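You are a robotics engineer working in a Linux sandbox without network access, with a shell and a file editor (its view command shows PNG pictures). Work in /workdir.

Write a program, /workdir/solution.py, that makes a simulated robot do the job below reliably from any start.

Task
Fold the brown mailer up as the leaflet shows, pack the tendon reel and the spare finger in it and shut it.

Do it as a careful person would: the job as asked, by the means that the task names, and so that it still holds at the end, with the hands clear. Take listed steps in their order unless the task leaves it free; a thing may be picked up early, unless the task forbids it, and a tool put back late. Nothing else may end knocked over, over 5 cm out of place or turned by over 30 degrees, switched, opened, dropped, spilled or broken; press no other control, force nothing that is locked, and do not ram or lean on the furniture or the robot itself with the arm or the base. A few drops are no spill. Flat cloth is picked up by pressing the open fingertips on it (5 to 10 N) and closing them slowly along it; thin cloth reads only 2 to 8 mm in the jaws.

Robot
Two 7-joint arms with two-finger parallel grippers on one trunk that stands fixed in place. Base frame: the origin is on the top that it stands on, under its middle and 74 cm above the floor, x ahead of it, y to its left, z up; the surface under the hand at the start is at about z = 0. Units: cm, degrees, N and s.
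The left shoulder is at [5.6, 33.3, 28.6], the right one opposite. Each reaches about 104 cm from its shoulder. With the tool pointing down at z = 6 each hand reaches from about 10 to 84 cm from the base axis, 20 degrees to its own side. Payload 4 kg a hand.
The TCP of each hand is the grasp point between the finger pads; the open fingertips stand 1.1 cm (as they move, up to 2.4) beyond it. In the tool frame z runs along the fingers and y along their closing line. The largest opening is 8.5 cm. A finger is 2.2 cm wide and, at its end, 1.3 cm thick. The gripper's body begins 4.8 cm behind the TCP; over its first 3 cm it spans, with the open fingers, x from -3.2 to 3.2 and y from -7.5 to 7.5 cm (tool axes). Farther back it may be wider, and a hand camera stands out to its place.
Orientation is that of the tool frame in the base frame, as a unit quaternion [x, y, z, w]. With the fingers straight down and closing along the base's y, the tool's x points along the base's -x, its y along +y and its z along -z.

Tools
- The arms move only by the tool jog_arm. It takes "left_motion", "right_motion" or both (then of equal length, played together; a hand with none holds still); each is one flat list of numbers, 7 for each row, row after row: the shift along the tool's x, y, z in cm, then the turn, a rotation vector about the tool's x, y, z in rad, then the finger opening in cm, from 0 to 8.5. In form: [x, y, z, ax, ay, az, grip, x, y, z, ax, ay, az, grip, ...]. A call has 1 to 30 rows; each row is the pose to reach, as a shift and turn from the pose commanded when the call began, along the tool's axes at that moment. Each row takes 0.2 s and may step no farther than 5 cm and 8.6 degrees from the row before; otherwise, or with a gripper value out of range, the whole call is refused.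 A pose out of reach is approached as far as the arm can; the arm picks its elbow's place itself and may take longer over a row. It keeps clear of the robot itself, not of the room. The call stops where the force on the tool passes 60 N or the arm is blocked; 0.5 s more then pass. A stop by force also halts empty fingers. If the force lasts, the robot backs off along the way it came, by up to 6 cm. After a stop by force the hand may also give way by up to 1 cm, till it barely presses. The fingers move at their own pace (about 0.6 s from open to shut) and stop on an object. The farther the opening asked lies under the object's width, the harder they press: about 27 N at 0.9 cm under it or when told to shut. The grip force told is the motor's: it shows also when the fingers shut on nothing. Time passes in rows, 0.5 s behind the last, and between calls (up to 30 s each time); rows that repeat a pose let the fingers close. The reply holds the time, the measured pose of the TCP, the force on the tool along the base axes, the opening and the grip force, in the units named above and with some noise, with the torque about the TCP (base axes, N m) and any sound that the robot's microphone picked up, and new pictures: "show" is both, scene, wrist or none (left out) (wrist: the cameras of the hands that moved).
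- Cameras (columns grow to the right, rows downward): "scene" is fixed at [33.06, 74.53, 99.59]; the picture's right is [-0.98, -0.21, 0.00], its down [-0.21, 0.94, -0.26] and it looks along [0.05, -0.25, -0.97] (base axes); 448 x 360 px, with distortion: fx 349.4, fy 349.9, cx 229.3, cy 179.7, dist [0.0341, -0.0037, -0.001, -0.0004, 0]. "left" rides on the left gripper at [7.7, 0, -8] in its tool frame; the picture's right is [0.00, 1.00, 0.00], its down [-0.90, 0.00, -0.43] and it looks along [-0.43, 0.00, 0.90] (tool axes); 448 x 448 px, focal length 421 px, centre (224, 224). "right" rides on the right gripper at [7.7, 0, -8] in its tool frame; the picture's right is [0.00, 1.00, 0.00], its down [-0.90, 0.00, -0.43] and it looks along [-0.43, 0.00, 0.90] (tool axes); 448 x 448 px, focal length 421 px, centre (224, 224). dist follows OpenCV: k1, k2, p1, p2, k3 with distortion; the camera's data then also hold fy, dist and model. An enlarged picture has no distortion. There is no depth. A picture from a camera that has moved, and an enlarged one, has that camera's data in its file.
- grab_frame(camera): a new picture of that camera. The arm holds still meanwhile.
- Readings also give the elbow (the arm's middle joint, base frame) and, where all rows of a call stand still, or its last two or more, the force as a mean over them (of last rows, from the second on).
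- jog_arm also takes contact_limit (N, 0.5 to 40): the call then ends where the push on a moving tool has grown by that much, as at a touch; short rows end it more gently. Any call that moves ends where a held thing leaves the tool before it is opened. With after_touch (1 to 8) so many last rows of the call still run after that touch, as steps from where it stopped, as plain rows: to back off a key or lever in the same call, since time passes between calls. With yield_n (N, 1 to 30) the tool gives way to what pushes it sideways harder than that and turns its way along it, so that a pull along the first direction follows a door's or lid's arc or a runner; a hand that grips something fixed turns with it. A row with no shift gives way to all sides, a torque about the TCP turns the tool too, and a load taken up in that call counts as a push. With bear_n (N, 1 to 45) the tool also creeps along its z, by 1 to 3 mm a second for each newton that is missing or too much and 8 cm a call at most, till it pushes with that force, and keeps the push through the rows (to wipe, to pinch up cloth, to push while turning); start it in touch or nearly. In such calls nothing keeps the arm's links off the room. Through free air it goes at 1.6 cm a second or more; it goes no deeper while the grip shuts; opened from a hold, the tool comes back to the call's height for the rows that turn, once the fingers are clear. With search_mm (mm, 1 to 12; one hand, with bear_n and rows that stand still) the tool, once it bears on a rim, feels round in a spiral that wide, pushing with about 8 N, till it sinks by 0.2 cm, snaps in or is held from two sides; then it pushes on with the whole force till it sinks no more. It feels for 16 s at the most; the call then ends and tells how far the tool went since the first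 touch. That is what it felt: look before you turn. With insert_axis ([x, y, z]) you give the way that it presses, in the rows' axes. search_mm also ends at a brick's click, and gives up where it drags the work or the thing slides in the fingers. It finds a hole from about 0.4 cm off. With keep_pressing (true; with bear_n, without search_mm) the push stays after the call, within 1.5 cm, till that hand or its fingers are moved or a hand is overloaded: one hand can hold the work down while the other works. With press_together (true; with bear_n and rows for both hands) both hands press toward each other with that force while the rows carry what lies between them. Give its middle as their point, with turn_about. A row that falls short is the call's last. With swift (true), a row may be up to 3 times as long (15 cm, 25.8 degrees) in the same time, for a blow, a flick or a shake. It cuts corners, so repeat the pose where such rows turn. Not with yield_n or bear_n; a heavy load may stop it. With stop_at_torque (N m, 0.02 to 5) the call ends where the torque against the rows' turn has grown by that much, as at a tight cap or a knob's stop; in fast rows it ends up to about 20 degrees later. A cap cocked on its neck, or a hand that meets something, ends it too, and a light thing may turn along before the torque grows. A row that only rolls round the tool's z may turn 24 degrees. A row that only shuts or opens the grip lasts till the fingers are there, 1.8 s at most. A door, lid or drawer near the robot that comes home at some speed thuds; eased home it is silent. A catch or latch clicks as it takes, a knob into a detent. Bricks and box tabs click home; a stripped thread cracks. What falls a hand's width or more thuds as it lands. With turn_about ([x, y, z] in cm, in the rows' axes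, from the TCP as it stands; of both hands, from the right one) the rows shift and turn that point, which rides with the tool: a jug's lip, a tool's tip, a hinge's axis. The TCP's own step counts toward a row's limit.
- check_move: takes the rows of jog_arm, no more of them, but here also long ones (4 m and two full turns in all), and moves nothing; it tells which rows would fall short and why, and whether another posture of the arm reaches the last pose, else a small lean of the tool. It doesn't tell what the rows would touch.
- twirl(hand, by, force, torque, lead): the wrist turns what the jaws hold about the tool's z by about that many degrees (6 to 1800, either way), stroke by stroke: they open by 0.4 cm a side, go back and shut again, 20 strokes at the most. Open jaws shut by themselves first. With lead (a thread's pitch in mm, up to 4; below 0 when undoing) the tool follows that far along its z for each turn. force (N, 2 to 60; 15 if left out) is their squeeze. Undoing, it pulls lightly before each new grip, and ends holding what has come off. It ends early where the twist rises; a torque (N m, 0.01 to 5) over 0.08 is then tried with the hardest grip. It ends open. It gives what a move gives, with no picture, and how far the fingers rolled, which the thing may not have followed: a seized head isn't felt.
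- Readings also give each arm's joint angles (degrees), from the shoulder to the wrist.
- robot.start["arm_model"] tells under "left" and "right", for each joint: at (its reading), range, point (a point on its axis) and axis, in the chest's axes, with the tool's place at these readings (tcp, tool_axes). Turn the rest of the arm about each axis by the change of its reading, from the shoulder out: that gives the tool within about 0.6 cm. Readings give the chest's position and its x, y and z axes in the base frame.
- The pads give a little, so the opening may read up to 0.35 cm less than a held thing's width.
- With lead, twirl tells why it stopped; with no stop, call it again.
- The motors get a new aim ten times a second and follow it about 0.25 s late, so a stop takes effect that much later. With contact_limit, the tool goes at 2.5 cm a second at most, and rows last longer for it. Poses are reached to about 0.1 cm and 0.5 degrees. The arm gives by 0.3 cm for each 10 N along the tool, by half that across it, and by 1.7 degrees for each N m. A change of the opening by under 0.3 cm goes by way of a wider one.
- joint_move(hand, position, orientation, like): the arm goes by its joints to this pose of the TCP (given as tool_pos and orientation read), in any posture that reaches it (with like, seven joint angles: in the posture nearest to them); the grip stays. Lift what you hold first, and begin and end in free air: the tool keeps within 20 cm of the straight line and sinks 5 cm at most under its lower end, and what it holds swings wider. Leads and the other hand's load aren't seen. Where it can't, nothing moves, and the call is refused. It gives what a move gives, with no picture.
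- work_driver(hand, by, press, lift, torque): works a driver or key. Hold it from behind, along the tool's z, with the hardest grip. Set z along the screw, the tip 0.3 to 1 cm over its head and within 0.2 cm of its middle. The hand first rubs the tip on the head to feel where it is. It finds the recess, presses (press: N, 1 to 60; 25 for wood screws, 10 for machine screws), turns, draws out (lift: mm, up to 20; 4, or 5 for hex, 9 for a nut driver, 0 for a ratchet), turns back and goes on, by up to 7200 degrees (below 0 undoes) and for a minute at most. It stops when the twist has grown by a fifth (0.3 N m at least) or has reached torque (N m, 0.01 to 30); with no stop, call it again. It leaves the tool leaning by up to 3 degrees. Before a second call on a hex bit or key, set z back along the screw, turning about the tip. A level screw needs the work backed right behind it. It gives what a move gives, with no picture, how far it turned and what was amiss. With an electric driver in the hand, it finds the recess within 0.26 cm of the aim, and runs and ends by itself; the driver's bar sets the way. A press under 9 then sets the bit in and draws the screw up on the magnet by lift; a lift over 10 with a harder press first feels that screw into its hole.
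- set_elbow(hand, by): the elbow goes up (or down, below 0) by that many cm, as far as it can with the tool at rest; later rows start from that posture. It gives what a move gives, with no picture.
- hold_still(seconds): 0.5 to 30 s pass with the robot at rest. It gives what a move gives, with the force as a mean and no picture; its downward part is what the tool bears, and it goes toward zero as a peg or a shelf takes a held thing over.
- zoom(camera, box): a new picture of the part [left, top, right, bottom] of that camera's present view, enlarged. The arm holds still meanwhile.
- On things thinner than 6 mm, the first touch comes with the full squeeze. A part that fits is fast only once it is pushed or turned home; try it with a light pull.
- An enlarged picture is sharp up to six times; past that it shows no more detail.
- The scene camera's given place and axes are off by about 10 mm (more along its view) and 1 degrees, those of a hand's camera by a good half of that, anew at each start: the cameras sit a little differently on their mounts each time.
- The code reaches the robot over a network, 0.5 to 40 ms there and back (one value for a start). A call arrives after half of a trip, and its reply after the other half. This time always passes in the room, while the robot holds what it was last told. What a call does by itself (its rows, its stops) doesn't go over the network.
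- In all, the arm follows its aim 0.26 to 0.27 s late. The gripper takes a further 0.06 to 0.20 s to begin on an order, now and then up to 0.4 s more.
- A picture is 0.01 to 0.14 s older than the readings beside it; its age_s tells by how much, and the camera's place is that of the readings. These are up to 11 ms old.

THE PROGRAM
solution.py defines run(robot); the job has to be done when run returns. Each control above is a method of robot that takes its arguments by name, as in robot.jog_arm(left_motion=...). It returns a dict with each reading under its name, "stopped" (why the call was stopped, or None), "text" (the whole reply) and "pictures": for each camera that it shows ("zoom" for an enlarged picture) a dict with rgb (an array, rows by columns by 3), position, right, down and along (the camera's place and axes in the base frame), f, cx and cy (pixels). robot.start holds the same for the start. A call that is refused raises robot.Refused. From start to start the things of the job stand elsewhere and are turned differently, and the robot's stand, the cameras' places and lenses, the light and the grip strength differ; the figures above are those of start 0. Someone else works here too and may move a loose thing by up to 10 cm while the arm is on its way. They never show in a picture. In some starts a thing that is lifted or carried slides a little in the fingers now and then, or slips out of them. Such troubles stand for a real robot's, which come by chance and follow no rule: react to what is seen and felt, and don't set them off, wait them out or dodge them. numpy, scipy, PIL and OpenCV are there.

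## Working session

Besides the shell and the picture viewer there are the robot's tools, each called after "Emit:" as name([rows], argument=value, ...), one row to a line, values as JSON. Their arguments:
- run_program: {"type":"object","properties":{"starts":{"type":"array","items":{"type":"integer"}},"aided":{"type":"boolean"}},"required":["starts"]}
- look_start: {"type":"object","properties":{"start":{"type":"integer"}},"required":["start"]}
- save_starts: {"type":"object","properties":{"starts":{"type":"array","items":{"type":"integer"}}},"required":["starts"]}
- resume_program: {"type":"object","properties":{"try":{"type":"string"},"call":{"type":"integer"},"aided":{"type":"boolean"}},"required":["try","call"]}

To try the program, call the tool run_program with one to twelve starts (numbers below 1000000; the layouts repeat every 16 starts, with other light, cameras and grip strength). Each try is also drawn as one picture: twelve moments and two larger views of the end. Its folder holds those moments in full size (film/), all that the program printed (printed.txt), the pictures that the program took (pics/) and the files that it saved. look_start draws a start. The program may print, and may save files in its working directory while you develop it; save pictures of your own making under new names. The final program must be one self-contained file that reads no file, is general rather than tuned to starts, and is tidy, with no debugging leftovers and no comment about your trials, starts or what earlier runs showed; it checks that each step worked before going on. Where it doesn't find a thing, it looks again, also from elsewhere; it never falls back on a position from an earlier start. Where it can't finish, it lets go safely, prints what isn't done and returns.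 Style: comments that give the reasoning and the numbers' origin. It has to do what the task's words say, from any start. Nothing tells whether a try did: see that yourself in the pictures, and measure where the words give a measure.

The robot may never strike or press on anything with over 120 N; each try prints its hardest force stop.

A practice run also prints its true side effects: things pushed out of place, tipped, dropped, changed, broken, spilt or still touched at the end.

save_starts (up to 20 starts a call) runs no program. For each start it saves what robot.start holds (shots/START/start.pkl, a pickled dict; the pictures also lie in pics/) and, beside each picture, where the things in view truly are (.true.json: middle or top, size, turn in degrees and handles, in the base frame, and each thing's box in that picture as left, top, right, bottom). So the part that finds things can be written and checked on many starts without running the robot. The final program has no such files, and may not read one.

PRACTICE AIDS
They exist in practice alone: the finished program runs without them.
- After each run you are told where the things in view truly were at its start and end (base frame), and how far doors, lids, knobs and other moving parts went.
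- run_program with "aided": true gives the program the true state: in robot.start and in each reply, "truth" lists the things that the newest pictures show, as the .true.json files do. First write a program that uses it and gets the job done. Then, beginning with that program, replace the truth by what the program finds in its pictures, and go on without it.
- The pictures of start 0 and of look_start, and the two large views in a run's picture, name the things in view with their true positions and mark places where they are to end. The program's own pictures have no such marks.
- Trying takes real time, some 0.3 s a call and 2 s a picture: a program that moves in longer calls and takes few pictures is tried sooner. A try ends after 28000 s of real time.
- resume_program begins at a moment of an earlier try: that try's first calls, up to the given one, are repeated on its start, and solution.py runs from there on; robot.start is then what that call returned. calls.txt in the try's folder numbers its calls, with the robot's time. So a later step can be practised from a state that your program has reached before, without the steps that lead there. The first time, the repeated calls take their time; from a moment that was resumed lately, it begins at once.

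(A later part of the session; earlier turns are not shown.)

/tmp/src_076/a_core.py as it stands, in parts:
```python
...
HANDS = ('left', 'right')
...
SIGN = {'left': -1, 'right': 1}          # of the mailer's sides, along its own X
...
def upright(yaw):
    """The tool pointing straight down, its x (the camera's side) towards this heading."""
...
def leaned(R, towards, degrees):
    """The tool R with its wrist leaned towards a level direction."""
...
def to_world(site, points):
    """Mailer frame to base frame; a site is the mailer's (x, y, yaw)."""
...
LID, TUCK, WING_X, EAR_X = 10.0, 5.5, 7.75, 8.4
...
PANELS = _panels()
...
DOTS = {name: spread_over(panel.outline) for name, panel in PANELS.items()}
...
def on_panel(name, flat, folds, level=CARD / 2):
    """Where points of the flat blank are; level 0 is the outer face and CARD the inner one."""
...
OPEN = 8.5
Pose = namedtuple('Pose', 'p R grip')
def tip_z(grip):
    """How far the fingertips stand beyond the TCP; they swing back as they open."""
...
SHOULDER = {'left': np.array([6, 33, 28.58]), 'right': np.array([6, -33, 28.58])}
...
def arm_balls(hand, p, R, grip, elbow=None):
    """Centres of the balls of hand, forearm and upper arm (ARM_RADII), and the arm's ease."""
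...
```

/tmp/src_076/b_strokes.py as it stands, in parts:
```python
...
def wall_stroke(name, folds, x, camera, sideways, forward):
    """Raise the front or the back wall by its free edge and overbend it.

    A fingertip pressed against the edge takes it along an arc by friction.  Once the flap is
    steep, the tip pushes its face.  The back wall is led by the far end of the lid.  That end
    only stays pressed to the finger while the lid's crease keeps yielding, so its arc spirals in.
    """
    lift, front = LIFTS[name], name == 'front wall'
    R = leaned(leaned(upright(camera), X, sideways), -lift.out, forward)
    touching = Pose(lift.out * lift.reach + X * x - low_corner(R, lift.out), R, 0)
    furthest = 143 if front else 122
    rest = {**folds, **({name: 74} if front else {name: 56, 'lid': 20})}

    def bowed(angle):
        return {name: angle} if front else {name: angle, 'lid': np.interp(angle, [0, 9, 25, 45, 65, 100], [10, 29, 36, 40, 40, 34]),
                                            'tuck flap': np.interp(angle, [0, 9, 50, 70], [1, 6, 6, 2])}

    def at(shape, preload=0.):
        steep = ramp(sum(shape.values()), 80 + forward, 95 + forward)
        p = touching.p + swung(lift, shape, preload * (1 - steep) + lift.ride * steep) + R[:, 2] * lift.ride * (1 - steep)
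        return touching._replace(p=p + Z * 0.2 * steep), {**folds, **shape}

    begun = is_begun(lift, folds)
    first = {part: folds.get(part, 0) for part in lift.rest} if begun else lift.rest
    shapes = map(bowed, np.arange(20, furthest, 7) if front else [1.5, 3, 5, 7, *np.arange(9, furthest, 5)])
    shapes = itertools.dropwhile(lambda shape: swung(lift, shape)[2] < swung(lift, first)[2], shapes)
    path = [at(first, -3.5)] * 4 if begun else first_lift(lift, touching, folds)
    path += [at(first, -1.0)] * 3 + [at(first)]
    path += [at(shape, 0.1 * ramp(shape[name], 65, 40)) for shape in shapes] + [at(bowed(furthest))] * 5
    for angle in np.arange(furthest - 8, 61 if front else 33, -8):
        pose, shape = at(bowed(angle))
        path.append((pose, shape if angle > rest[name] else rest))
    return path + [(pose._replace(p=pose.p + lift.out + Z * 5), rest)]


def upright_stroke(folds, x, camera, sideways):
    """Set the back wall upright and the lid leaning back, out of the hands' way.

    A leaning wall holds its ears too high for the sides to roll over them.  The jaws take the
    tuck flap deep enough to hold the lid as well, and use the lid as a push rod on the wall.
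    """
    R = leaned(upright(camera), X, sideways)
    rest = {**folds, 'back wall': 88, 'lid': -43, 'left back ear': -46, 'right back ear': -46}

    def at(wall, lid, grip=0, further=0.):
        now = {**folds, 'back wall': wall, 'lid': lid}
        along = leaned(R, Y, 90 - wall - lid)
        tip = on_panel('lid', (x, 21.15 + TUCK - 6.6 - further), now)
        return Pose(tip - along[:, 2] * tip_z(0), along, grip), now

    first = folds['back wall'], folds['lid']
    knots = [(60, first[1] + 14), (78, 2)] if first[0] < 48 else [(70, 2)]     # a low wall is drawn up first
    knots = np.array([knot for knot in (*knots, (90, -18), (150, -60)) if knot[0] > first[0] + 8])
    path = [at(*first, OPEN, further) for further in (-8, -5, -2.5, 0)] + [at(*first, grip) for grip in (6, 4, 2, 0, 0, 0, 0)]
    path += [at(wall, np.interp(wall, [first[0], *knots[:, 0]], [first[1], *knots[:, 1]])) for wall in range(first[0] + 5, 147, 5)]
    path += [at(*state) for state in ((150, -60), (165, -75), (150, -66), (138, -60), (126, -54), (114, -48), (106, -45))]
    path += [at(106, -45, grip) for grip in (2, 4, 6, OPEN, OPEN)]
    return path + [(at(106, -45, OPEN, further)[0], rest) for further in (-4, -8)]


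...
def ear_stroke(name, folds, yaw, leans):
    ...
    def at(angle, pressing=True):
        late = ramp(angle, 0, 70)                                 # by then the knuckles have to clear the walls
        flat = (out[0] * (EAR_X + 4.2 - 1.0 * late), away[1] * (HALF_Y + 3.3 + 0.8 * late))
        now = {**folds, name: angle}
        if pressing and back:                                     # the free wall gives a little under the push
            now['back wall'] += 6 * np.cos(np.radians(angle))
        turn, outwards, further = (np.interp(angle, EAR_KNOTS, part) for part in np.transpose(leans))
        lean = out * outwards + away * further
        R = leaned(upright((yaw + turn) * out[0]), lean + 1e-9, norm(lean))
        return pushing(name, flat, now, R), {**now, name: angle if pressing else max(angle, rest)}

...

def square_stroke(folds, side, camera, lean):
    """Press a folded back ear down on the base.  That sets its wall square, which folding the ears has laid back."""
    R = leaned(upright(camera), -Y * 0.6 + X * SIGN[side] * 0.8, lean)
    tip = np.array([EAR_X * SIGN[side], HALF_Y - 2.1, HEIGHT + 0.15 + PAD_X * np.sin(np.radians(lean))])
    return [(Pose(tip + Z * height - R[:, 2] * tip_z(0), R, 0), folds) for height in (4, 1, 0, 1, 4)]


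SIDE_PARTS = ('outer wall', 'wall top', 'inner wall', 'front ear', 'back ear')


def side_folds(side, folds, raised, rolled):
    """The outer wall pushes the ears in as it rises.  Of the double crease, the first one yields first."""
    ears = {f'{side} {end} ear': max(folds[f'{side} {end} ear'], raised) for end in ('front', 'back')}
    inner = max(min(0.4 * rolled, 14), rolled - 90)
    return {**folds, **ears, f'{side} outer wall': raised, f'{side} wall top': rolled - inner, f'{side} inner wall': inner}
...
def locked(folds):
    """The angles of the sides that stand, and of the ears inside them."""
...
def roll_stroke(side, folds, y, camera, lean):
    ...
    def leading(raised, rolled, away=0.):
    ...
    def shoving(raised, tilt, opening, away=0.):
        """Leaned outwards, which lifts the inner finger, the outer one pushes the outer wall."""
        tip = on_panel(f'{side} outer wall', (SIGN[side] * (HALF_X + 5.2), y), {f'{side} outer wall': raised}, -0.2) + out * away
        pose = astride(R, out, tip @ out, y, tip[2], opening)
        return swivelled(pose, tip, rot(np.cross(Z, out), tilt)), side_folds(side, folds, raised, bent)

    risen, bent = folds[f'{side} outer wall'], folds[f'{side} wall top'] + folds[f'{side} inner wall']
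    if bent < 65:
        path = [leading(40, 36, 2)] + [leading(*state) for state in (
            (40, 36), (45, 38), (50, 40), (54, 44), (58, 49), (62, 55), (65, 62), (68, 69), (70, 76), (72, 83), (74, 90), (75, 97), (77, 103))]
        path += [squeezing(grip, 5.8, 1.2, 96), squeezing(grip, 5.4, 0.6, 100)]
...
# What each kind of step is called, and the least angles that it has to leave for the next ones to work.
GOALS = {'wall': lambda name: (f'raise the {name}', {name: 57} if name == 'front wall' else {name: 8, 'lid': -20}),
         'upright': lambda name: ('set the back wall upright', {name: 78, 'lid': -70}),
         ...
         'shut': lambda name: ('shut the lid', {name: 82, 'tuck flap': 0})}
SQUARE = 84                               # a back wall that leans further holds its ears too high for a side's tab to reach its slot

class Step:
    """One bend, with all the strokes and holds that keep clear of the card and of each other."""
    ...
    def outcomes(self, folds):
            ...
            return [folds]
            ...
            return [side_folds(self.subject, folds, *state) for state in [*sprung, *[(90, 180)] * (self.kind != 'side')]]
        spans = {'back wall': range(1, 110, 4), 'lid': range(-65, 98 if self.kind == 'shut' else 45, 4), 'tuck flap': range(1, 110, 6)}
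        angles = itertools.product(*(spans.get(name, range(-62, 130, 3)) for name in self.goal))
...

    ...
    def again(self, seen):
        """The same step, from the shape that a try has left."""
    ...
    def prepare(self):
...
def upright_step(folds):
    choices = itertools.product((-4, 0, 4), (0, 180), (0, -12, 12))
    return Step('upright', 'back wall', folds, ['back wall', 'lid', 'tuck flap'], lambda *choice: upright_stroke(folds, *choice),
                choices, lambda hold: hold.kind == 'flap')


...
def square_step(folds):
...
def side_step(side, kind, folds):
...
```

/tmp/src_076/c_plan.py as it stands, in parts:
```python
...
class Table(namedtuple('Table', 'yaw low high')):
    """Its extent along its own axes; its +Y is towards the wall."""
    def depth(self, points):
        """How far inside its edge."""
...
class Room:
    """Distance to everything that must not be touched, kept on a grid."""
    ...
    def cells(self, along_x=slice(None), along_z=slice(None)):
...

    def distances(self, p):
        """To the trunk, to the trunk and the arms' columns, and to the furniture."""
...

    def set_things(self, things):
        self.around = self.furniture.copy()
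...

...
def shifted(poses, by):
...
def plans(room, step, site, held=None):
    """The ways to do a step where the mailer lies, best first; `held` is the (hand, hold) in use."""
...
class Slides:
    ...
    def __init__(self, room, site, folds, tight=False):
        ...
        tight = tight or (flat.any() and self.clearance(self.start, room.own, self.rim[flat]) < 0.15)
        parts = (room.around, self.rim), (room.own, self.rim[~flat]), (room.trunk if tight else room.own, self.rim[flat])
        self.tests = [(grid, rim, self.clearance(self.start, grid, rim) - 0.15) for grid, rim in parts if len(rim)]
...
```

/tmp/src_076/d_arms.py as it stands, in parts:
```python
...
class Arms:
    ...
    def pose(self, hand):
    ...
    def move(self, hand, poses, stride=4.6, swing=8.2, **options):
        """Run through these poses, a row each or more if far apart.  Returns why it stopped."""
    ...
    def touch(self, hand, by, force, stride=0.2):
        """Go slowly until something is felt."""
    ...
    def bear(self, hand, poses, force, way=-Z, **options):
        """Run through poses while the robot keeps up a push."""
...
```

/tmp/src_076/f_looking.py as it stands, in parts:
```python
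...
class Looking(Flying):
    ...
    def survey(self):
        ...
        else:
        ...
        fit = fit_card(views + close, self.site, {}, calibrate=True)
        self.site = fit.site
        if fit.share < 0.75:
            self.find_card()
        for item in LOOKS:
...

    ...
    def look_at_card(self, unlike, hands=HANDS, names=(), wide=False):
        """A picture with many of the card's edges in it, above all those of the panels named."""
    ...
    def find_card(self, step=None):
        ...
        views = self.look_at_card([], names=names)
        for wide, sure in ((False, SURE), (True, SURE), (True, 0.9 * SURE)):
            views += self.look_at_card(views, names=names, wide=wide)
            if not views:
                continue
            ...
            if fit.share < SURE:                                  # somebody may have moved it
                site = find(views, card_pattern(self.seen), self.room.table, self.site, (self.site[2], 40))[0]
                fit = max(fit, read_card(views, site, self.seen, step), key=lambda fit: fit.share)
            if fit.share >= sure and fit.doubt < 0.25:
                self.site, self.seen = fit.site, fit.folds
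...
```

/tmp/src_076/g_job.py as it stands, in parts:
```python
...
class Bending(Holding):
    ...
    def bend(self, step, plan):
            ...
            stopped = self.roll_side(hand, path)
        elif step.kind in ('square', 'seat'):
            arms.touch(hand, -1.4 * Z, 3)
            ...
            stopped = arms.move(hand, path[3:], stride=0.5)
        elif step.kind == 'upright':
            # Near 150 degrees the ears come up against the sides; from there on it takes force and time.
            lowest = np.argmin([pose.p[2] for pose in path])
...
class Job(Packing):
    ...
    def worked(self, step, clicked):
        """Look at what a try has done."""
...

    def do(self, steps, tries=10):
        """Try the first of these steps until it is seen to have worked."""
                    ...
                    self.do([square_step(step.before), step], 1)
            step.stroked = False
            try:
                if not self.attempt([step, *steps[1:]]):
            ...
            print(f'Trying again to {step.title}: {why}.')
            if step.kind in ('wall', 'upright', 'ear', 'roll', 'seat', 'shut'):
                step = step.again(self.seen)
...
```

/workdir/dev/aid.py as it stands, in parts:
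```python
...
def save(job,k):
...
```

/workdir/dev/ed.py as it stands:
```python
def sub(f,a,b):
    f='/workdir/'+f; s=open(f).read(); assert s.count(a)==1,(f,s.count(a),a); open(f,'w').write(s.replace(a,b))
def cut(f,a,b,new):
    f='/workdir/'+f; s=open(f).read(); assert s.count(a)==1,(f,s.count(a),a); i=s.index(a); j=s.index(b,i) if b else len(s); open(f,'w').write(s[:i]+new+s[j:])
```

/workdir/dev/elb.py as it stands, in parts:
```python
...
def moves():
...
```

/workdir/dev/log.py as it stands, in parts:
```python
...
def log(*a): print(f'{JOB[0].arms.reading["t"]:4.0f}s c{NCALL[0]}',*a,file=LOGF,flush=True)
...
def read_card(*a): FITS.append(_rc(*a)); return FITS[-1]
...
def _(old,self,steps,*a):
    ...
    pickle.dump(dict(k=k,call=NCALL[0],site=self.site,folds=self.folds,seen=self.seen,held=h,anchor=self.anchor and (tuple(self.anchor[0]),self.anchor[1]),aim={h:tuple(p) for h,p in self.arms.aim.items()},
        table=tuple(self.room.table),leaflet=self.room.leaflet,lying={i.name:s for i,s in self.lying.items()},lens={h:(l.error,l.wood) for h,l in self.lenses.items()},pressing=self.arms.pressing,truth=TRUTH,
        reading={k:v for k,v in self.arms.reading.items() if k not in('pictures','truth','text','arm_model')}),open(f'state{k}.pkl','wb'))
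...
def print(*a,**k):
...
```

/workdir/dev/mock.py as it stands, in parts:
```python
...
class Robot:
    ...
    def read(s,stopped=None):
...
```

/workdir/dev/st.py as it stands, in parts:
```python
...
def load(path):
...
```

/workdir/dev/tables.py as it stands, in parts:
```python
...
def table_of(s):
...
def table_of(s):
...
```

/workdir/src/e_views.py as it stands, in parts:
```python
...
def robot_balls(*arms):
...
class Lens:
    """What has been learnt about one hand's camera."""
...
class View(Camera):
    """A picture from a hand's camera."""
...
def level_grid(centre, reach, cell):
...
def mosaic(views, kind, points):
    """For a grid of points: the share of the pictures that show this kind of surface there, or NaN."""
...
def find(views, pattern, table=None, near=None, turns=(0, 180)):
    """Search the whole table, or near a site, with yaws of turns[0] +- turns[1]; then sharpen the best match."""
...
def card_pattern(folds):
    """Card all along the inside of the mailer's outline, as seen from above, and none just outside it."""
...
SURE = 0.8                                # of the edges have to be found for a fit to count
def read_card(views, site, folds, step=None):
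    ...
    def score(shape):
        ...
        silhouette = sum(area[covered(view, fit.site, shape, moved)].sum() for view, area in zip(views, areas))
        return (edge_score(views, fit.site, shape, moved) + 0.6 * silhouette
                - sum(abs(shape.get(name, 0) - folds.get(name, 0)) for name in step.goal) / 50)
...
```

```bash
cd /workdir && cat > /tmp/e1.py <<'EOF'
exec(open('/workdir/dev/ed.py').read())
sub('src/e_views.py',"+ 0.6 * silhouette","+ silhouette / 3")
B='src/b_strokes.py'
# ---- back ear
sub(B,"""        if pressing and back:                                     # the free wall gives a little under the push
            now['back wall'] += 6 * np.cos(np.radians(angle))
""","""        if pressing and back:                                     # the free wall gives under the push
            now['back wall'] += np.cos(np.radians(angle)) * (6 if angle < 90 else 14)
""")
# ---- square
cut(B,"def square_stroke(","SIDE_PARTS = ",'''def square_stroke(folds, side, camera, lean):
    """Folding the back ears lays their wall back.  A fingertip on top of one draws it square again."""
    name, R = f'{side} back ear', leaned(upright(camera), X * SIGN[side], lean)

    def at(share, up=0.):
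        now = {**folds, **{part: folds[part] + share * (angle - folds[part]) for part, angle in (('back wall', 93), (name, 95))}}
        corner = on_panel(name, (SIGN[side] * (EAR_X + 2.3), 10.9), now)
        return Pose(corner - Y * 0.5 * share + Z * up - R[:, 2] * tip_z(0), R, 0), now

    path = [at(0, 4), at(0, 1)] + [at(share) for share in np.linspace(0, 1, 9)] + [at(1, 1.2)]
    return path + [(at(1, 4)[0], {**folds, 'back wall': 89, name: 88})]


''')
# ---- roll start
sub(B,"""        path = [leading(40, 36, 2)] + [leading(*state) for state in (
            (40, 36), (45, 38),""","""        first = min(risen, 40), min(bent, 36)
        path = [leading(*first, 2)] + [leading(*state) for state in (
            *np.linspace(first, (40, 36), 3), (45, 38),""")
# ---- upright
cut(B,"def upright_stroke(","    path = [at(*first, OPEN, further)",'''def upright_stroke(folds, side, camera, bite):
    """Set the back wall upright and the lid leaning back, out of the hands' way.

    A leaning wall holds its ears too high for the sides to roll over them.  The jaws use the lid
    as a push rod on the wall.  They take it aslant at a corner, where the palm passes the tuck
    flap and the tips get well beyond its crease; `bite` is the hand's slant and the tips' place.
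    """
    slant, x, y = bite
    R = leaned(upright(camera), X * SIGN[side], slant)
    rest = {**folds, 'back wall': 88, 'lid': -43, 'left back ear': -46, 'right back ear': -46}

    def at(wall, lid, grip=0, further=0.):
        now = {**folds, 'back wall': wall, 'lid': lid}
        along = leaned(R, Y, 90 - wall - lid)
        return Pose(on_panel('lid', (x * SIGN[side], y), now) + along[:, 2] * (further - tip_z(0)), along, grip), now

    # A low wall is drawn up first.  The lid's crease is bent on meanwhile: its moment does the
    # work, where a mere pull would lift the base.
    first = folds['back wall'], folds['lid']
    knots = [(first[0] + 11, first[1] + 11), (60, first[1] + 14), (78, 2)] if first[0] < 48 else [(70, 2)]
    knots = np.array([knot for knot in (*knots, (90, -18), (150, -60)) if knot[0] > first[0] + 8])
''')
sub(B,"choices = itertools.product((-4, 0, 4), (0, 180), (0, -12, 12))\n    return Step('upright'","choices = itertools.product(SIGN, (0, 180), ((25, 6.0, 18.6), (14, 6.4, 19.3)))\n    return Step('upright'")
# ---- back wall fallback
sub(B,"""    only stays pressed to the finger while the lid's crease keeps yielding, so its arc spirals in.
    \"\"\"""","""    only stays pressed to the finger while the lid's crease keeps yielding, so its arc spirals in.
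    If a try has left that wall flat, its crease is too strong for this: then the lid is raised alone.
    \"\"\"""")
cut(B,"    furthest = 143 if front else 122","    def at(shape, preload",'''    alone = not front and folds.get(name, 0) < 7 and folds.get('lid', 0) > 20
    crease, furthest, rest = ((name, 143, {name: 74}) if front else ('lid', 102, {name: 2, 'lid': 50}) if alone
                              else (name, 122, {name: 56, 'lid': 20}))
    rest = {**folds, **rest}

    def bowed(angle):
        if front or alone:
            return {name: angle} if front else {name: 1, 'lid': angle, 'tuck flap': 6}
        return {name: angle, 'lid': np.interp(angle, [0, 9, 25, 45, 65, 100], [10, 29, 36, 40, 40, 34]),
                'tuck flap': np.interp(angle, [0, 9, 50, 70], [1, 6, 6, 2])}

''')
sub(B,"np.arange(20, furthest, 7) if front else [1.5,","np.arange(20, furthest, 7) if front or alone else [1.5,")
sub(B,"shape if angle > rest[name] else rest))\n    return path + [(pose._replace(p=pose.p + lift.out","shape if angle > rest[crease] else rest))\n    return path + [(pose._replace(p=pose.p + lift.out")
sub(B,"else {name: 8, 'lid': -20}),","else {name: -10, 'lid': -20}),")
sub(B,"range(-65, 98 if self.kind == 'shut' else 45, 4)","range(-65, 98 if self.kind == 'shut' else 68, 4)")
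G='src/g_job.py'
cut(G,"        elif step.kind in ('square', 'seat'):","        elif step.kind == 'upright':\n            # Near",'''        elif step.kind == 'square':
            arms.touch(hand, -1.7 * Z, 3)
            arms.bear(hand, shifted([path[2]] * 4 + path[3:-2] + [path[-3]] * 3, arms.aim[hand].p - path[2].p), 10)
            stopped = arms.move(hand, path[-2:], stride=0.5)
        elif step.kind == 'seat':
            arms.touch(hand, -1.4 * Z, 3)
            arms.bear(hand, [arms.aim[hand]] * 14, min(15 + 8 * len(step.tried), 45))
            stopped = arms.move(hand, path[3:], stride=0.5)
''')
EOF
python /tmp/e1.py && ls dev && sed -n 1,200p dev/mock.py | cut -c1-220
```

```text
aid.py
diag.py
draw.py
e1.py
e2.py
e3.py
e4.py
e5.py
e6.py
ed.py
elb.py
gm.py
kin.py
lay.py
lib0.py
log.py
m1.py
m2.py
m3.py
m4.py
m5.py
m6.py
m7.py
m8.py
mock.py
off.py
old_g_job.py
opt_ear.py
prof.py
rec.py
rect.py
sol_070.py
sol_071.py
sol_074.py
sol_076.py
st.py
state.py
tables.py
tr.py
vlib.py
vtest.py
x1.py
x2.py
x3.py
x4.py
x5.py
x6.py
import sys,glob,os,pickle,time
os.makedirs('/tmp/mock',exist_ok=True); S=int(sys.argv[1]); os.makedirs(f'/tmp/mock/{S}',exist_ok=True); os.chdir(f'/tmp/mock/{S}')
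for f in sorted(glob.glob('/workdir/src/[a-g]_*.py'))+['/workdir/dev/tables.py']: exec(compile(open(f).read(),f,'exec'))
rng=np.random.default_rng(S); L={k:np.array(v,float) for k,v in LAY[S%16].items()}; L.setdefault('leaflet',np.array(LEAF.get(S%16,(0,0,0)),float))
STEP=['']
class Robot:
    class Refused(Exception): pass
    def __init__(s):
        st=pickle.load(open(f'/workdir/shots/{S%16}/start.pkl','rb')); s.t=0
        s.P={h:Pose(np.array(st[h+'_tool_pos'])+[0,0,15],Rotation.from_quat(st[h+'_orientation']).as_matrix(),8.5) for h in HANDS}; s.start=s.read()
    def read(s,stopped=None):
        r=dict(t=s.t,stopped=stopped,text='click'*('side' in STEP[0]))
        for h,P in s.P.items(): r|={h+'_tool_pos':P.p,h+'_orientation':Rotation.from_matrix(P.R).as_quat(),h+'_grip_width':P.grip,h+'_wrist_force':[0,0,0],h+'_wrist_torque':[0,0,0],h+'_elbow':posture(h,P.p,P.R)[0],h+'_jo
        return r
    def hold_still(s,seconds): return s.read()
    def jog_arm(s,**k):
        h=[h for h in HANDS if h+'_motion' in k][0]; rows=np.reshape(k[h+'_motion'],(-1,7)); P=JOB[0].arms.aim[h]; r=rows[-1]; s.t+=.5+.2*len(rows); stop=None; d=P.R@r[:3]
        assert len(rows)<=30 and 0<=rows[:,6].min() and rows[:,6].max()<=8.5
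        if k.get('contact_limit',9)<3: d=d*.55; stop='touch as much as was asked'
        if 'bear_n' in k: w=P.R@k['insert_axis']; d=d-w*k['bear_n']*(.015+.015*(w@P.R[:,2])**2)
        g={3.8:5,.6:1.8}.get(round(r[6],3),max(r[6],.23))
        s.P[h]=Pose(P.p+d,P.R@Rotation.from_rotvec(r[3:6]).as_matrix(),g); return s.read(stop)
def view(self,hand): return hand_camera(self.arms.pose(hand),COLUMNS)
Looking.view=view
def survey(j):
    j.room=j.arms.room=Room(table_of(S),L['leaflet']); j.site=L['brown mailer']+(S>15)*rng.normal(size=3)*[2,2,3]
    for i in LOOKS: j.note(i,L[i.name]+(S>15)*rng.normal(size=3)*[2,2,20])
    c=[]
    for h in HANDS*3: c+=j.look_at_card(c,[h])
    print('calibration views',len(c),file=LOGF)
    for i in LOOKS: j.locate(i)
Looking.survey=survey
def read_card(v,site,folds,names=None): return Fit(site+(S>15)*rng.normal(size=3)*[.3,.3,1],folds,1.*bool(v),.1)
def fit_card(v,site,folds,reach=0): return Fit(site,folds,1.,.1)
def find_item(v,item,table,near): return np.array([*near[:2],near[2] if table else 0]),1.
Arms.elbows=lambda s,h,rows:posture(h,*stacked(rows)[:2])[0]
Arms.raise_elbow=lambda *a:None
Holding.even_out=lambda *a:None
Bending.start_flap=lambda self,h,lift,b:b.p-rot(Z,self.site[2])@lift.out*1.3
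SAVE=False
exec(compile(open('/workdir/dev/log.py').read(),'log.py','exec'))
@wrapm(Looking,'look_at')
def _(old,self,*a,**k):
    t=time.time(); NT[0]=0; r=old(self,*a,**k)
    if not r or NT[0]>1 or time.time()-t>3: log('   look',a[1],len(r),'tries',NT[0],f'{time.time()-t:.1f}s')
    return r
NT=[0]
@wrapm(Job,'attempt')
def _(old,self,steps):
    STEP[0]=steps[0].title; return old(self,steps)
@wrapm(Flying,'try_flights')
def _(old,self,f):
    NT[0]+=1; return old(self,f)
if len(sys.argv)>2:
    D=pickle.load(open(sys.argv[2],'rb')); _ls2=leaflet_steps; leaflet_steps=lambda:_ls2()[D['k']:]
    def _res(j):
        JOB[0]=j; TAG[0]='x'; j.room=j.arms.room=Room(Table(*D['table']),D['leaflet']); j.site,j.folds,j.seen=D['site'],D['folds'],D['seen']
        for i in LOOKS: j.note(i,D['lying'].get(i.name))
        j.packed=[i for i in LOOKS if i not in j.lying]
        j.held=D['held'] and (D['held'][0],HOLDS[D['held'][1]]); j.anchor=D['anchor'] and (Pose(*D['anchor'][0]),D['anchor'][1])
        j.arms.aim={h:Pose(*p) for h,p in D['aim'].items()}; j.arms.robot.P=dict(j.arms.aim); j.arms.reading=j.arms.robot.read()
    Looking.survey=_res
_ar=air_route; NA=[0]
def air_route(room,hand,start,goal,other,dots,load,*a):
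    t=time.time(); r=_ar(room,hand,start,goal,other,dots,load,*a)
    if r is None:
        NA[0]+=1; log(f'      no route {NA[0]}',hand,polar(hand,start).round(),polar(hand,goal).round(),len(load),f'{time.time()-t:.1f}s')
        pickle.dump((tuple(room.table),room.leaflet,{i.name:s for i,s in JOB[0].lying.items()},hand,tuple(start),tuple(goal),other,dots,load),open(f'route{NA[0]}.pkl','wb'))
    return r
run(Robot()); _print(S,'  ',f'{time.time()-T0:.0f}s cpu, sim {JOB[0].arms.reading["t"]:.0f}s, calls {NCALL[0]}')
```

```bash
cd /workdir && cat > /tmp/e2.py <<'EOF'
exec(open('/workdir/dev/ed.py').read())
G='src/g_job.py'; B='src/b_strokes.py'
cut(G,"    def do(self, steps, tries=10):","            step.stroked = False\n            try:",'''    def mend(self, step):
        """Put right what a side depends on.  That helps, but the side may lock without it."""
        def as_seen(names):
            return {**step.before, **{name: round(self.seen[name]) for name in names if name in self.seen}}

        side = step.subject
        with contextlib.suppress(Trouble):
            if not locked(self.seen) and self.seen['back wall'] < SQUARE:
                self.do([square_step(as_seen(['back wall', 'left back ear', 'right back ear', *step.touched])), step], 1)
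        with contextlib.suppress(Trouble):
            if step.kind == 'roll' and self.seen[f'{side} outer wall'] < 20 and self.seen[f'{side} inner wall'] < 14:
                self.do([side_step(side, 'side', step.before), step], 1)

    def do(self, steps, tries=10):
        """Try the first of these steps until it is seen to have worked."""
        step, clicks = steps[0], self.arms.clicks
        if step.kind == 'upright':                                # the lid's crease may have taken more of the bend, or less
            step = step.again(self.seen)
        for _ in range(tries):
            if step.kind in ('side', 'roll') and tries > 1:
                self.mend(step)
            if step.kind == 'roll' and (step.tried or self.seen[f'{step.subject} outer wall'] < 37):
                step = step.again(self.seen)
''')
sub(G,"('wall', 'upright', 'ear', 'roll', 'seat', 'shut')","('wall', 'upright', 'ear', 'roll', 'seat', 'shut')")
sub(B,"SQUARE = 84 ","SQUARE = 86 ")
EOF
python /tmp/e2.py; cat dev/vlib.py | cut -c1-200; ls runs/076_start44 | head -30; ls runs/076_start44/pics | head -8; cat runs/076_start44/pics/$(ls runs/076_start44/pics | grep json | sed -n 5p); head -c 1500 runs/076_start44/calls.txt
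```

```text
import glob,pickle,time,sys
from PIL import Image
import numpy as np
np.set_printoptions(precision=2,suppress=True,linewidth=200)
for f in sorted(glob.glob('/workdir/src/[a-f]_*.py')): exec(compile(open(f).read(),f,'exec'))
exec(open('/workdir/dev/tables.py').read())
def views(s):
    return pickle.load(open(sorted(glob.glob(f'/workdir/runs/06[2-4]_start{s}/views.pkl'))[-1],'rb'))
def tsite(v,n):
    t=v[-1]['truth'].get(n); return None if t is None else np.array([*t['centre'][:2],t['yaw']],float)
def sheet(name,ims,cols):
    h=max(i.shape[0] for i in ims); w=max(i.shape[1] for i in ims); rows=-(-len(ims)//cols)
    o=np.zeros((rows*h,cols*w,3),'u1')
    for k,i in enumerate(ims):
        i=np.clip(i,0,255).astype('u1'); i=np.dstack([i]*3) if i.ndim==2 else i
        o[k//cols*h:k//cols*h+i.shape[0],k%cols*w:k%cols*w+i.shape[1]]=i
    Image.fromarray(o).save(f'/workdir/v/{name}.png')
def load(s):
    v=views(s); L={h:Lens() for h in HANDS}
    for x in v:
        if x['cam']!='scene': x['view']=View(x['pic'],x['balls'],L[x['cam']])
    for h in HANDS: L[h].wood=table_colour([x['view'] for x in v if x['cam']==h and x['tag']=='ring'])
    return v,L
def tagged(v,*t): return [x['view'] for x in v if x['tag'] in t and 'view' in x]
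def err(site,t): return np.r_[to_local(t,site*[1,1,0])[:2],wrap(site[2]-t[2])].round(1)
def overlay(view,site,folds,scale=2):
    im=cv2.resize(view.rgb,None,fx=scale,fy=scale,interpolation=cv2.INTER_CUBIC); P,_,sh=card_edges(folds); ok=sh&in_sight(view,site,folds,P)
    for u in view.pixels(to_world(site,P[ok])): cv2.circle(im,tuple(((u+.5)*scale-.5).round().astype(int)),1,(0,255,255),-1)
    return im
calls.txt
film
film.png
log.txt
moves.pkl
pics
printed.txt
rec.pkl
solution.py
state0.pkl
state1.pkl
000_left.json
000_left.png
000_right.json
000_right.png
000_scene.json
000_scene.png
007_left.json
007_left.png
{"position": [37.92, 44.1, 51.83], "right": [0.9948, 0.1017, -0.0015], "down": [0.0925, -0.8976, 0.431], "along": [0.0426, -0.429, -0.9023], "f": 420.6, "cx": 224.0, "cy": 224.0, "age_s": 0.108}1 1.6 s jog_arm
2 3.2 s jog_arm
3 4.1 s jog_arm
4 5.7 s jog_arm
5 7.2 s jog_arm
6 7.2 s grab_frame
7 9.6 s jog_arm
8 9.6 s grab_frame
9 12.0 s jog_arm
10 12.0 s grab_frame
11 14.4 s jog_arm
12 14.4 s grab_frame
13 16.8 s jog_arm
14 16.8 s grab_frame
15 19.2 s jog_arm
16 19.2 s grab_frame
17 20.6 s jog_arm
18 20.6 s grab_frame
19 23.0 s jog_arm
20 23.0 s grab_frame
21 25.5 s jog_arm
22 25.5 s grab_frame
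23 27.9 s jog_arm
24 27.9 s grab_frame
25 30.2 s jog_arm
26 30.2 s grab_frame
27 32.6 s jog_arm
28 32.7 s grab_frame
29 42.4 s jog_arm
30 42.4 s grab_frame
31 44.7 s jog_arm
32 44.8 s grab_frame
33 48.5 s jog_arm
34 50.0 s set_elbow
35 50.0 s grab_frame
36 51.9 s jog_arm
37 51.9 s grab_frame
38 54.4 s jog_arm
39 54.4 s grab_frame
40 56.7 s jog_arm
41 56.7 s grab_frame
42 60.3 s jog_arm
43 61.8 s set_elbow
44 61.8 s grab_frame
45 63.9 s jog_arm
46 63.9 s grab_frame
47 69.3 s jog_arm
48 74.8 s jog_arm
49 79.0 s jog_arm
50 80.2 s set_elbow
51 80.2 s grab_frame
52 80.2 s grab_frame
53 81.6 s jog_arm
54 83.1 s jog_arm
55 85.3 s jog_arm
56 86.5 s jog_arm
57 88.1 s jog_arm
58 88.8 s jog_arm
59 90.0 s jog_arm
60 92.5 s jog_arm
61 96.5 s jog_arm
62 98.1 s jog_arm
63 98.9 s jog_arm
64 100.2 s jog_arm
65 102.6 s jog_arm
66 109.2 s jog_arm
67 110.8 s jog_arm
68 112.5 s jog_arm
69 114.3 s jog_arm
70 115.7 s jog_arm
71 116.6 s jog_arm
72 119.3 s jog_arm
73 121.5 s jog_arm
74 123.7 s jog_arm
75 123.7 s grab_frame
76 126.3 s jog_arm
77 127.8 s set_elbow
78 127.8 s grab_frame
79 141.6 s jog_arm
```

```bash
cd /workdir && cat > dev/surv.py <<'EOF'
# survey views of a run, offline
exec(open('/workdir/dev/st.py').read())
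import json,os
from PIL import Image
def survey_views(run):
    D=pickle.load(open(f'{run}/state0.pkl','rb')); M=[]
    f=open(f'{run}/moves.pkl','rb')
    try:
        while True: M.append(pickle.load(f))
    except EOFError: pass
    L={h:Lens() for h in HANDS}
    for h in HANDS: L[h].error,L[h].wood=D['lens'][h]
    V=[]
    for js in sorted(glob.glob(f'{run}/pics/*.json')):
        n,cam=os.path.basename(js)[:-5].split('_',1)
        if cam not in HANDS or int(n)==0 or int(n)>D['call']+2: continue
        p=json.load(open(js)); p['rgb']=np.array(Image.open(js[:-4]+'png').convert('RGB'))
        r=[m for m in M if m[0]<=int(n)-2][-1][5]
        balls=[arm_balls(h,np.array(r[h+'_tool_pos']),Rotation.from_quat(r[h+'_orientation']).as_matrix(),8.5,np.array(r[h+'_elbow']))[0] for h in HANDS]
        V.append(View(p,robot_balls(*balls),L[cam]))
    return V,D
EOF
cat > /tmp/ov.py <<'EOF'
exec(open('/workdir/dev/surv.py').read())
ims=[]
for s in sys.argv[1:]:
    V,D=survey_views('/workdir/runs/'+s); T=Table(*D['table'])
    grid=level_grid((15,0),85,0.5); fl=mosaic(V,'floor',grid)
    im=np.zeros((*fl.shape,3),'u1'); im[np.isnan(fl)]=(60,60,60); im[fl==0]=(200,40,40); im[fl>0]=(40,200,40); im[fl>.5]=(150,255,150)
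    d=T.depth(grid); im[d>0]=(150,120,70)
    dots=to_world(D['site'],np.concatenate([on_panel(n,DOTS[n],{}) for n in PANELS])); c=((dots[:,:2]-grid[0,0,:2])/.5).round().astype(int); im[c[:,0],c[:,1]]=(0,0,255)
    for p in [*SHOULDER.values(),(0,0)]: cv2.circle(im,tuple(int(v) for v in ((np.array(p[:2])-grid[0,0,:2])/.5)[::-1]),9,(255,255,255),1)
    ims.append(im[::-1,::-1]); print(s,len(V))
Image.fromarray(np.vstack([np.hstack(ims[:4]),np.hstack(ims[4:8])])).save('/workdir/v/a.png')
EOF
python /tmp/ov.py 076_start44 076_start45 076_start46 076_start47 076_start49 076_start53 076_start54 076_start59
```

```text
076_start44 17
076_start45 16
076_start46 16
076_start47 16
076_start49 17
076_start53 17
076_start54 16
076_start59 19
```

View /workdir/v/a.png

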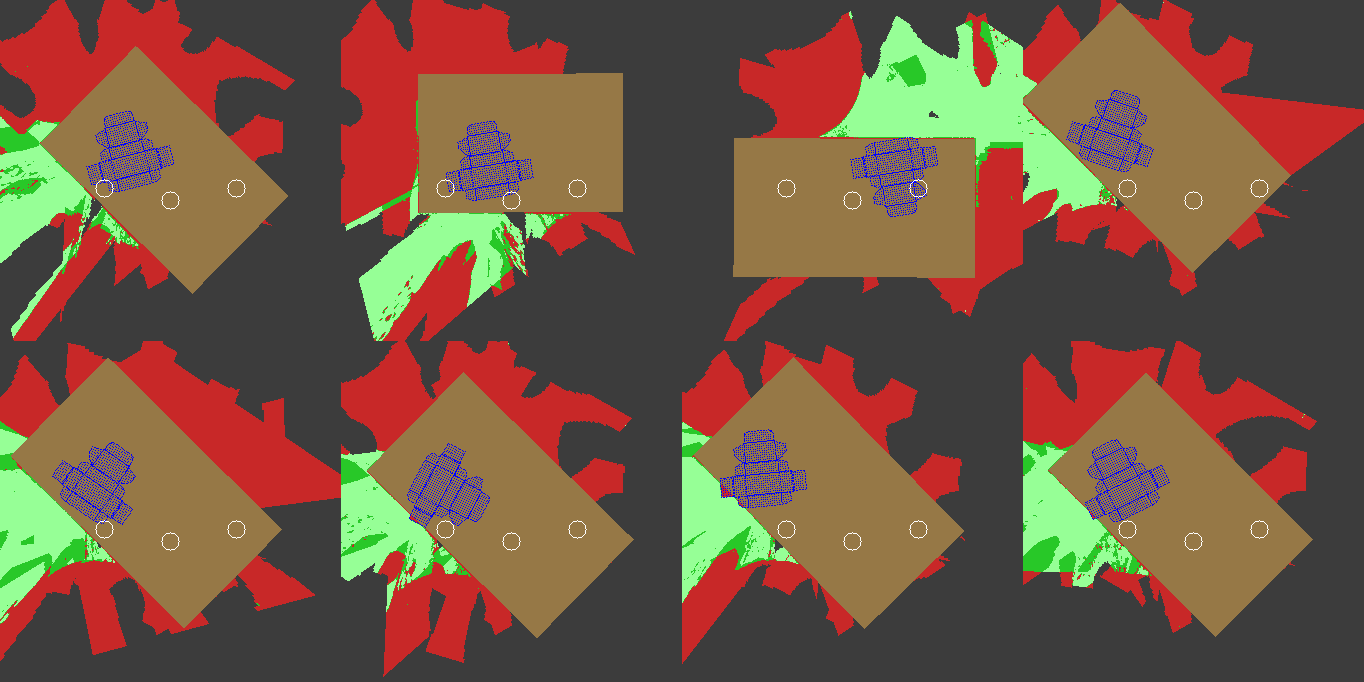

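```bash
cd /workdir && cat > /tmp/e3.py <<'EOF'
exec(open('/workdir/dev/ed.py').read())
C='src/c_plan.py'; F='src/f_looking.py'
sub(C,"""    def set_things(self, things):""","""    def set_floor(self, seen):
        \"\"\"Beyond the table's edge the card may only go where the floor was seen: elsewhere another table may abut.\"\"\"
        self.floor = seen
        barred = ndimage.binary_opening(~seen & (self.table.depth(self.level_cells()) < -3), np.ones((3, 3)))
        gaps = ndimage.distance_transform_edt(~barred) - ndimage.distance_transform_edt(barred)
        self.beyond = np.repeat(self.CELL * gaps[..., None], self.SHAPE[2], -1).astype('f4')

    def set_things(self, things):""")
sub(C,"""    def distances(self, p):""","""    def level_cells(self):
        return self.cells(along_z=slice(1))[:, :, 0]

    def distances(self, p):""")
sub(C,"parts = (room.around, self.rim), (room.own, self.rim[~flat]), (room.trunk if tight else room.own, self.rim[flat])",
 "parts = ((room.around, self.rim), (room.beyond, self.rim[self.rim[:, 2] < 3]),\n                 (room.own, self.rim[~flat]), (room.trunk if tight else room.own, self.rim[flat]))")
sub(F,"        self.site = fit.site\n        if fit.share < 0.75:","        self.site = fit.site\n        self.room.set_floor(mosaic(views + close, 'floor', self.room.level_cells()) > 0)\n        if fit.share < 0.75:")
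sub(F,"""        for wide, sure in ((False, SURE), (True, SURE), (True, 0.9 * SURE)):
            views += self.look_at_card(views, names=names, wide=wide)
""","""        for wide, sure in ((False, SURE), (True, SURE), (True, 0.9 * SURE)):
            views += self.look_at_card(views, names=names, wide=wide)
""")
sub(F,"""                site = find(views, card_pattern(self.seen), self.room.table, self.site, (self.site[2], 40))[0]
                fit = max(fit, read_card(views, site, self.seen, step), key=lambda fit: fit.share)
""","""                site = find(views, card_pattern(self.seen), self.room.table, self.site, (self.site[2], 180 if wide else 40))[0]
                fit = max(fit, read_card(views, site, self.seen, step), key=lambda fit: fit.share)
""")
sub('dev/log.py',"leaflet=self.room.leaflet,lying","leaflet=self.room.leaflet,floor=self.room.floor,lying")
sub('dev/log.py',"Room(Table(*D['table']),D['leaflet']); j.site","Room(Table(*D['table']),D['leaflet']); j.room.set_floor(D['floor']); j.site")
sub('dev/st.py',"Room(Table(*D['table']),D['leaflet']); j.site","Room(Table(*D['table']),D['leaflet']); j.room.set_floor(D.get('floor',pickle.load(open('/workdir/dev/floors.pkl','rb'))[int(path.split('start')[1].split('/')[0])%16])); j.site")
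sub('dev/mock.py',"Room(Table(*D['table']),D['leaflet']); j.site","Room(Table(*D['table']),D['leaflet']); j.room.set_floor(D.get('floor',FLOORS[S%16])); j.site")
sub('dev/mock.py',"Room(table_of(S),L['leaflet']); j.site","Room(table_of(S),L['leaflet']); j.room.set_floor(FLOORS[S%16]); j.site")
sub('dev/mock.py',"STEP=['']","STEP=['']; FLOORS=pickle.load(open('/workdir/dev/floors.pkl','rb'))")
EOF
python /tmp/e3.py; cat > /tmp/fl.py <<'EOF'
exec(open('/workdir/dev/surv.py').read())
F={}; R=Room()
for run in sorted(glob.glob('/workdir/runs/07[46]_start*'))[::-1]:
    s=int(run.split('start')[1])%16
    if s in F or not os.path.exists(run+'/moves.pkl'): continue
    try: V,D=survey_views(run)
    except Exception as e: print(run,e); continue
    F[s]=mosaic(V,'floor',R.level_cells())>0
print(sorted(F))
for s in range(16): F.setdefault(s,F[15])
pickle.dump(F,open('/workdir/dev/floors.pkl','wb'))
EOF
python /tmp/fl.py; cat mocks
```

```text
[0, 1, 2, 3, 4, 5, 6, 7, 8, 9, 10, 11, 12, 13, 14, 15]
#!/bin/sh
# ./mocks S... : two at a time
export OMP_NUM_THREADS=1 OPENBLAS_NUM_THREADS=1
printf '%s\n' "$@" | xargs -P2 -I{} sh -c 'timeout 540 python dev/mock.py {} 2>&1 | tail -3 | cut -c1-150; grep -c TROUBLE /tmp/mock/{}/log.txt'
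```

```bash
cd /workdir && cat > /tmp/up.py <<'EOF'
exec(open('/workdir/dev/st.py').read())
import os
runs=[r for r in sorted(glob.glob('/workdir/runs/07[46]_start*')) if os.path.exists(r+'/state2.pkl')][int(sys.argv[1])::2]
cache={}
for r in runs:
    j,steps=load(r+'/state2.pkl'); out=[]
    for name,seen in (('nom',{'back wall':56,'lid':20}),('seen',j.seen),('low',{'back wall':2,'lid':50})):
        key=(round(seen['back wall']),round(seen['lid']))
        if key not in cache: cache[key]=steps[0].again({**seen,'tuck flap':2}).prepare()
        st=cache[key]; p=next(plans(j.room,st,j.site),None)
        out.append(f"{name}{key} n={len(st.strokes)} m={p.margin if p else -9:.1f}")
    print(r[-11:],j.site,*out,flush=True)
EOF
export OMP_NUM_THREADS=1; (python /tmp/up.py 0 > /tmp/up0.txt 2>&1 &) ; python /tmp/up.py 1 2>&1 | cut -c1-200; sleep 3; cat /tmp/up0.txt | cut -c1-200; grep -h -A3 '== 2 ' runs/076*/log.txt | grep -c slide
```

```text
Traceback (most recent call last):
  File "/tmp/up.py", line 9, in <module>
    if key not in cache: cache[key]=steps[0].again({**seen,'tuck flap':2}).prepare()
                                    ~~~~~~~~~~~~~~~~~~~~~~~~~~~~~~~~~~~~~~~~~~~~~~^^
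  File "/workdir/src/b_strokes.py", line 541, in prepare
    raise Trouble('no stroke keeps clear of the card as it stands')
Trouble: no stroke keeps clear of the card as it stands
Traceback (most recent call last):
  File "/tmp/up.py", line 9, in <module>
    if key not in cache: cache[key]=steps[0].again({**seen,'tuck flap':2}).prepare()
                                    ~~~~~~~~~~~~~~~~~~~~~~~~~~~~~~~~~~~~~~~~~~~~~~^^
  File "/workdir/src/b_strokes.py", line 541, in prepare
    raise Trouble('no stroke keeps clear of the card as it stands')
Trouble: no stroke keeps clear of the card as it stands
0
```

```bash
cd /workdir && cat > /tmp/e4.py <<'EOF'
exec(open('/workdir/dev/ed.py').read())
B='src/b_strokes.py'
sub(B,"""    return Step('upright', 'back wall', folds, ['back wall', 'lid', 'tuck flap'], lambda *choice: upright_stroke(folds, *choice),
                choices, lambda hold: hold.kind == 'flap')""","""    touched = ['back wall', 'lid', 'tuck flap', 'left lid wing', 'right lid wing']
    return Step('upright', 'back wall', folds, touched, lambda *choice: upright_stroke(folds, *choice), choices,
                lambda hold: hold.kind == 'flap')""")
EOF
python /tmp/e4.py; export OMP_NUM_THREADS=1; (python /tmp/up.py 0 > /tmp/up0.txt 2>&1 &) ; python /tmp/up.py 1 2>&1 | cut -c1-200; sleep 3; cat /tmp/up0.txt | cut -c1-200; grep -h -A4 '== 2 ' runs/076*/log.txt | grep -E 'slide|bend' | cut -c1-120
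```

```text
074_start33 [  24.9   39.  -106.5] nom(56, 20) n=8 m=1.3 seen(58, 21) n=8 m=1.3 low(2, 50) n=8 m=1.3
074_start39 [  25.5   43.3 -101.6] nom(56, 20) n=8 m=1.3 seen(58, 21) n=8 m=1.3 low(2, 50) n=8 m=1.3
074_start41 [ 23.5  46.  -66.9] nom(56, 20) n=8 m=1.3 seen(59, 21) n=8 m=1.3 low(2, 50) n=8 m=0.7
076_start46 [ 20.7  -6.7 210.8] nom(56, 20) n=8 m=1.3 seen(50, 30) n=8 m=1.3 low(2, 50) n=8 m=1.3
076_start49 [  24.8   39.4 -106.3] nom(56, 20) n=8 m=1.3 seen(56, 20) n=8 m=1.3 low(2, 50) n=8 m=1.3
076_start51 [ 27.2  42.5 -97.9] nom(56, 20) n=8 m=1.3 seen(59, 17) n=8 m=1.3 low(2, 50) n=8 m=0.4
076_start55 [  25.    43.5 -102.1] nom(56, 20) n=8 m=1.3 seen(61, 17) n=8 m=1.3 low(2, 50) n=8 m=1.3
076_start59 [ 23.9  31.3 -58.5] nom(56, 20) n=8 m=0.4 seen(60, 19) n=8 m=0.4 low(2, 50) n=8 m=-9.0
074_start32 [  24.6   45.6 -108.5] nom(56, 20) n=8 m=1.3 seen(56, 25) n=8 m=1.3 low(2, 50) n=8 m=1.3
074_start36 [ 28.   42.1 166.4] nom(56, 20) n=8 m=-9.0 seen(60, 20) n=8 m=-9.0 low(2, 50) n=8 m=-9.0
074_start40 [ 27.4  34.2 -90.4] nom(56, 20) n=8 m=1.3 seen(51, 29) n=8 m=1.3 low(2, 50) n=8 m=-9.0
074_start43 [ 24.4  31.9 -57.3] nom(56, 20) n=8 m=0.4 seen(55, 27) n=8 m=0.4 low(2, 50) n=8 m=-9.0
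076_start47 [  28.    42.2 -108.4] nom(56, 20) n=8 m=1.3 seen(59, 16) n=8 m=1.3 low(2, 50) n=8 m=0.5
076_start50 [  27.5   43.5 -108.6] nom(56, 20) n=8 m=1.3 seen(59, 16) n=8 m=1.3 low(2, 50) n=8 m=0.7
076_start54 [ 22.9  47.5 -53.5] nom(56, 20) n=8 m=1.3 seen(59, 16) n=8 m=1.3 low(2, 50) n=8 m=0.5
076_start57 [ 23.7  46.2 -67.3] nom(56, 20) n=8 m=1.3 seen(60, 16) n=8 m=1.3 low(2, 50) n=8 m=0.4
 316s c150   bend right m 1.8 axis [-0.   0.2  1. ] cam [-1.  0. -0.] tip [-4. 11. 16.]
 256s c130   bend left m 1.8 axis [-0.   0.3  1. ] cam [1. 0. 0.] tip [-4.  11.2 16.3]
 281s c142   bend left m 1.8 axis [-0.2  0.2  0.9] cam [1.  0.1 0.2] tip [ 0.  11.2 16.2]
 231s c124   bend left m 1.8 axis [-0.   0.3  1. ] cam [1. 0. 0.] tip [-4.  11.2 16.3]
 224s c120   bend left m 1.8 axis [-0.   0.2  1. ] cam [1. 0. 0.] tip [-4.  11.  16.4]
 294s c152   bend left m 1.8 axis [0.2 0.3 0.9] cam [-1.   0.1  0.2] tip [ 4.  11.2 16.3]
 280s c144   bend left m 1.8 axis [-0.   0.2  1. ] cam [-1.  0. -0.] tip [-4.  10.4 16.6]
 303s c147   bend left m 1.8 axis [-0.   0.2  1. ] cam [1. 0. 0.] tip [-4.  10.9 16.4]
 280s c147   bend left m 1.2 axis [0.2 0.2 1. ] cam [-1.   0.   0.2] tip [ 0.  10.3 16.6]
```

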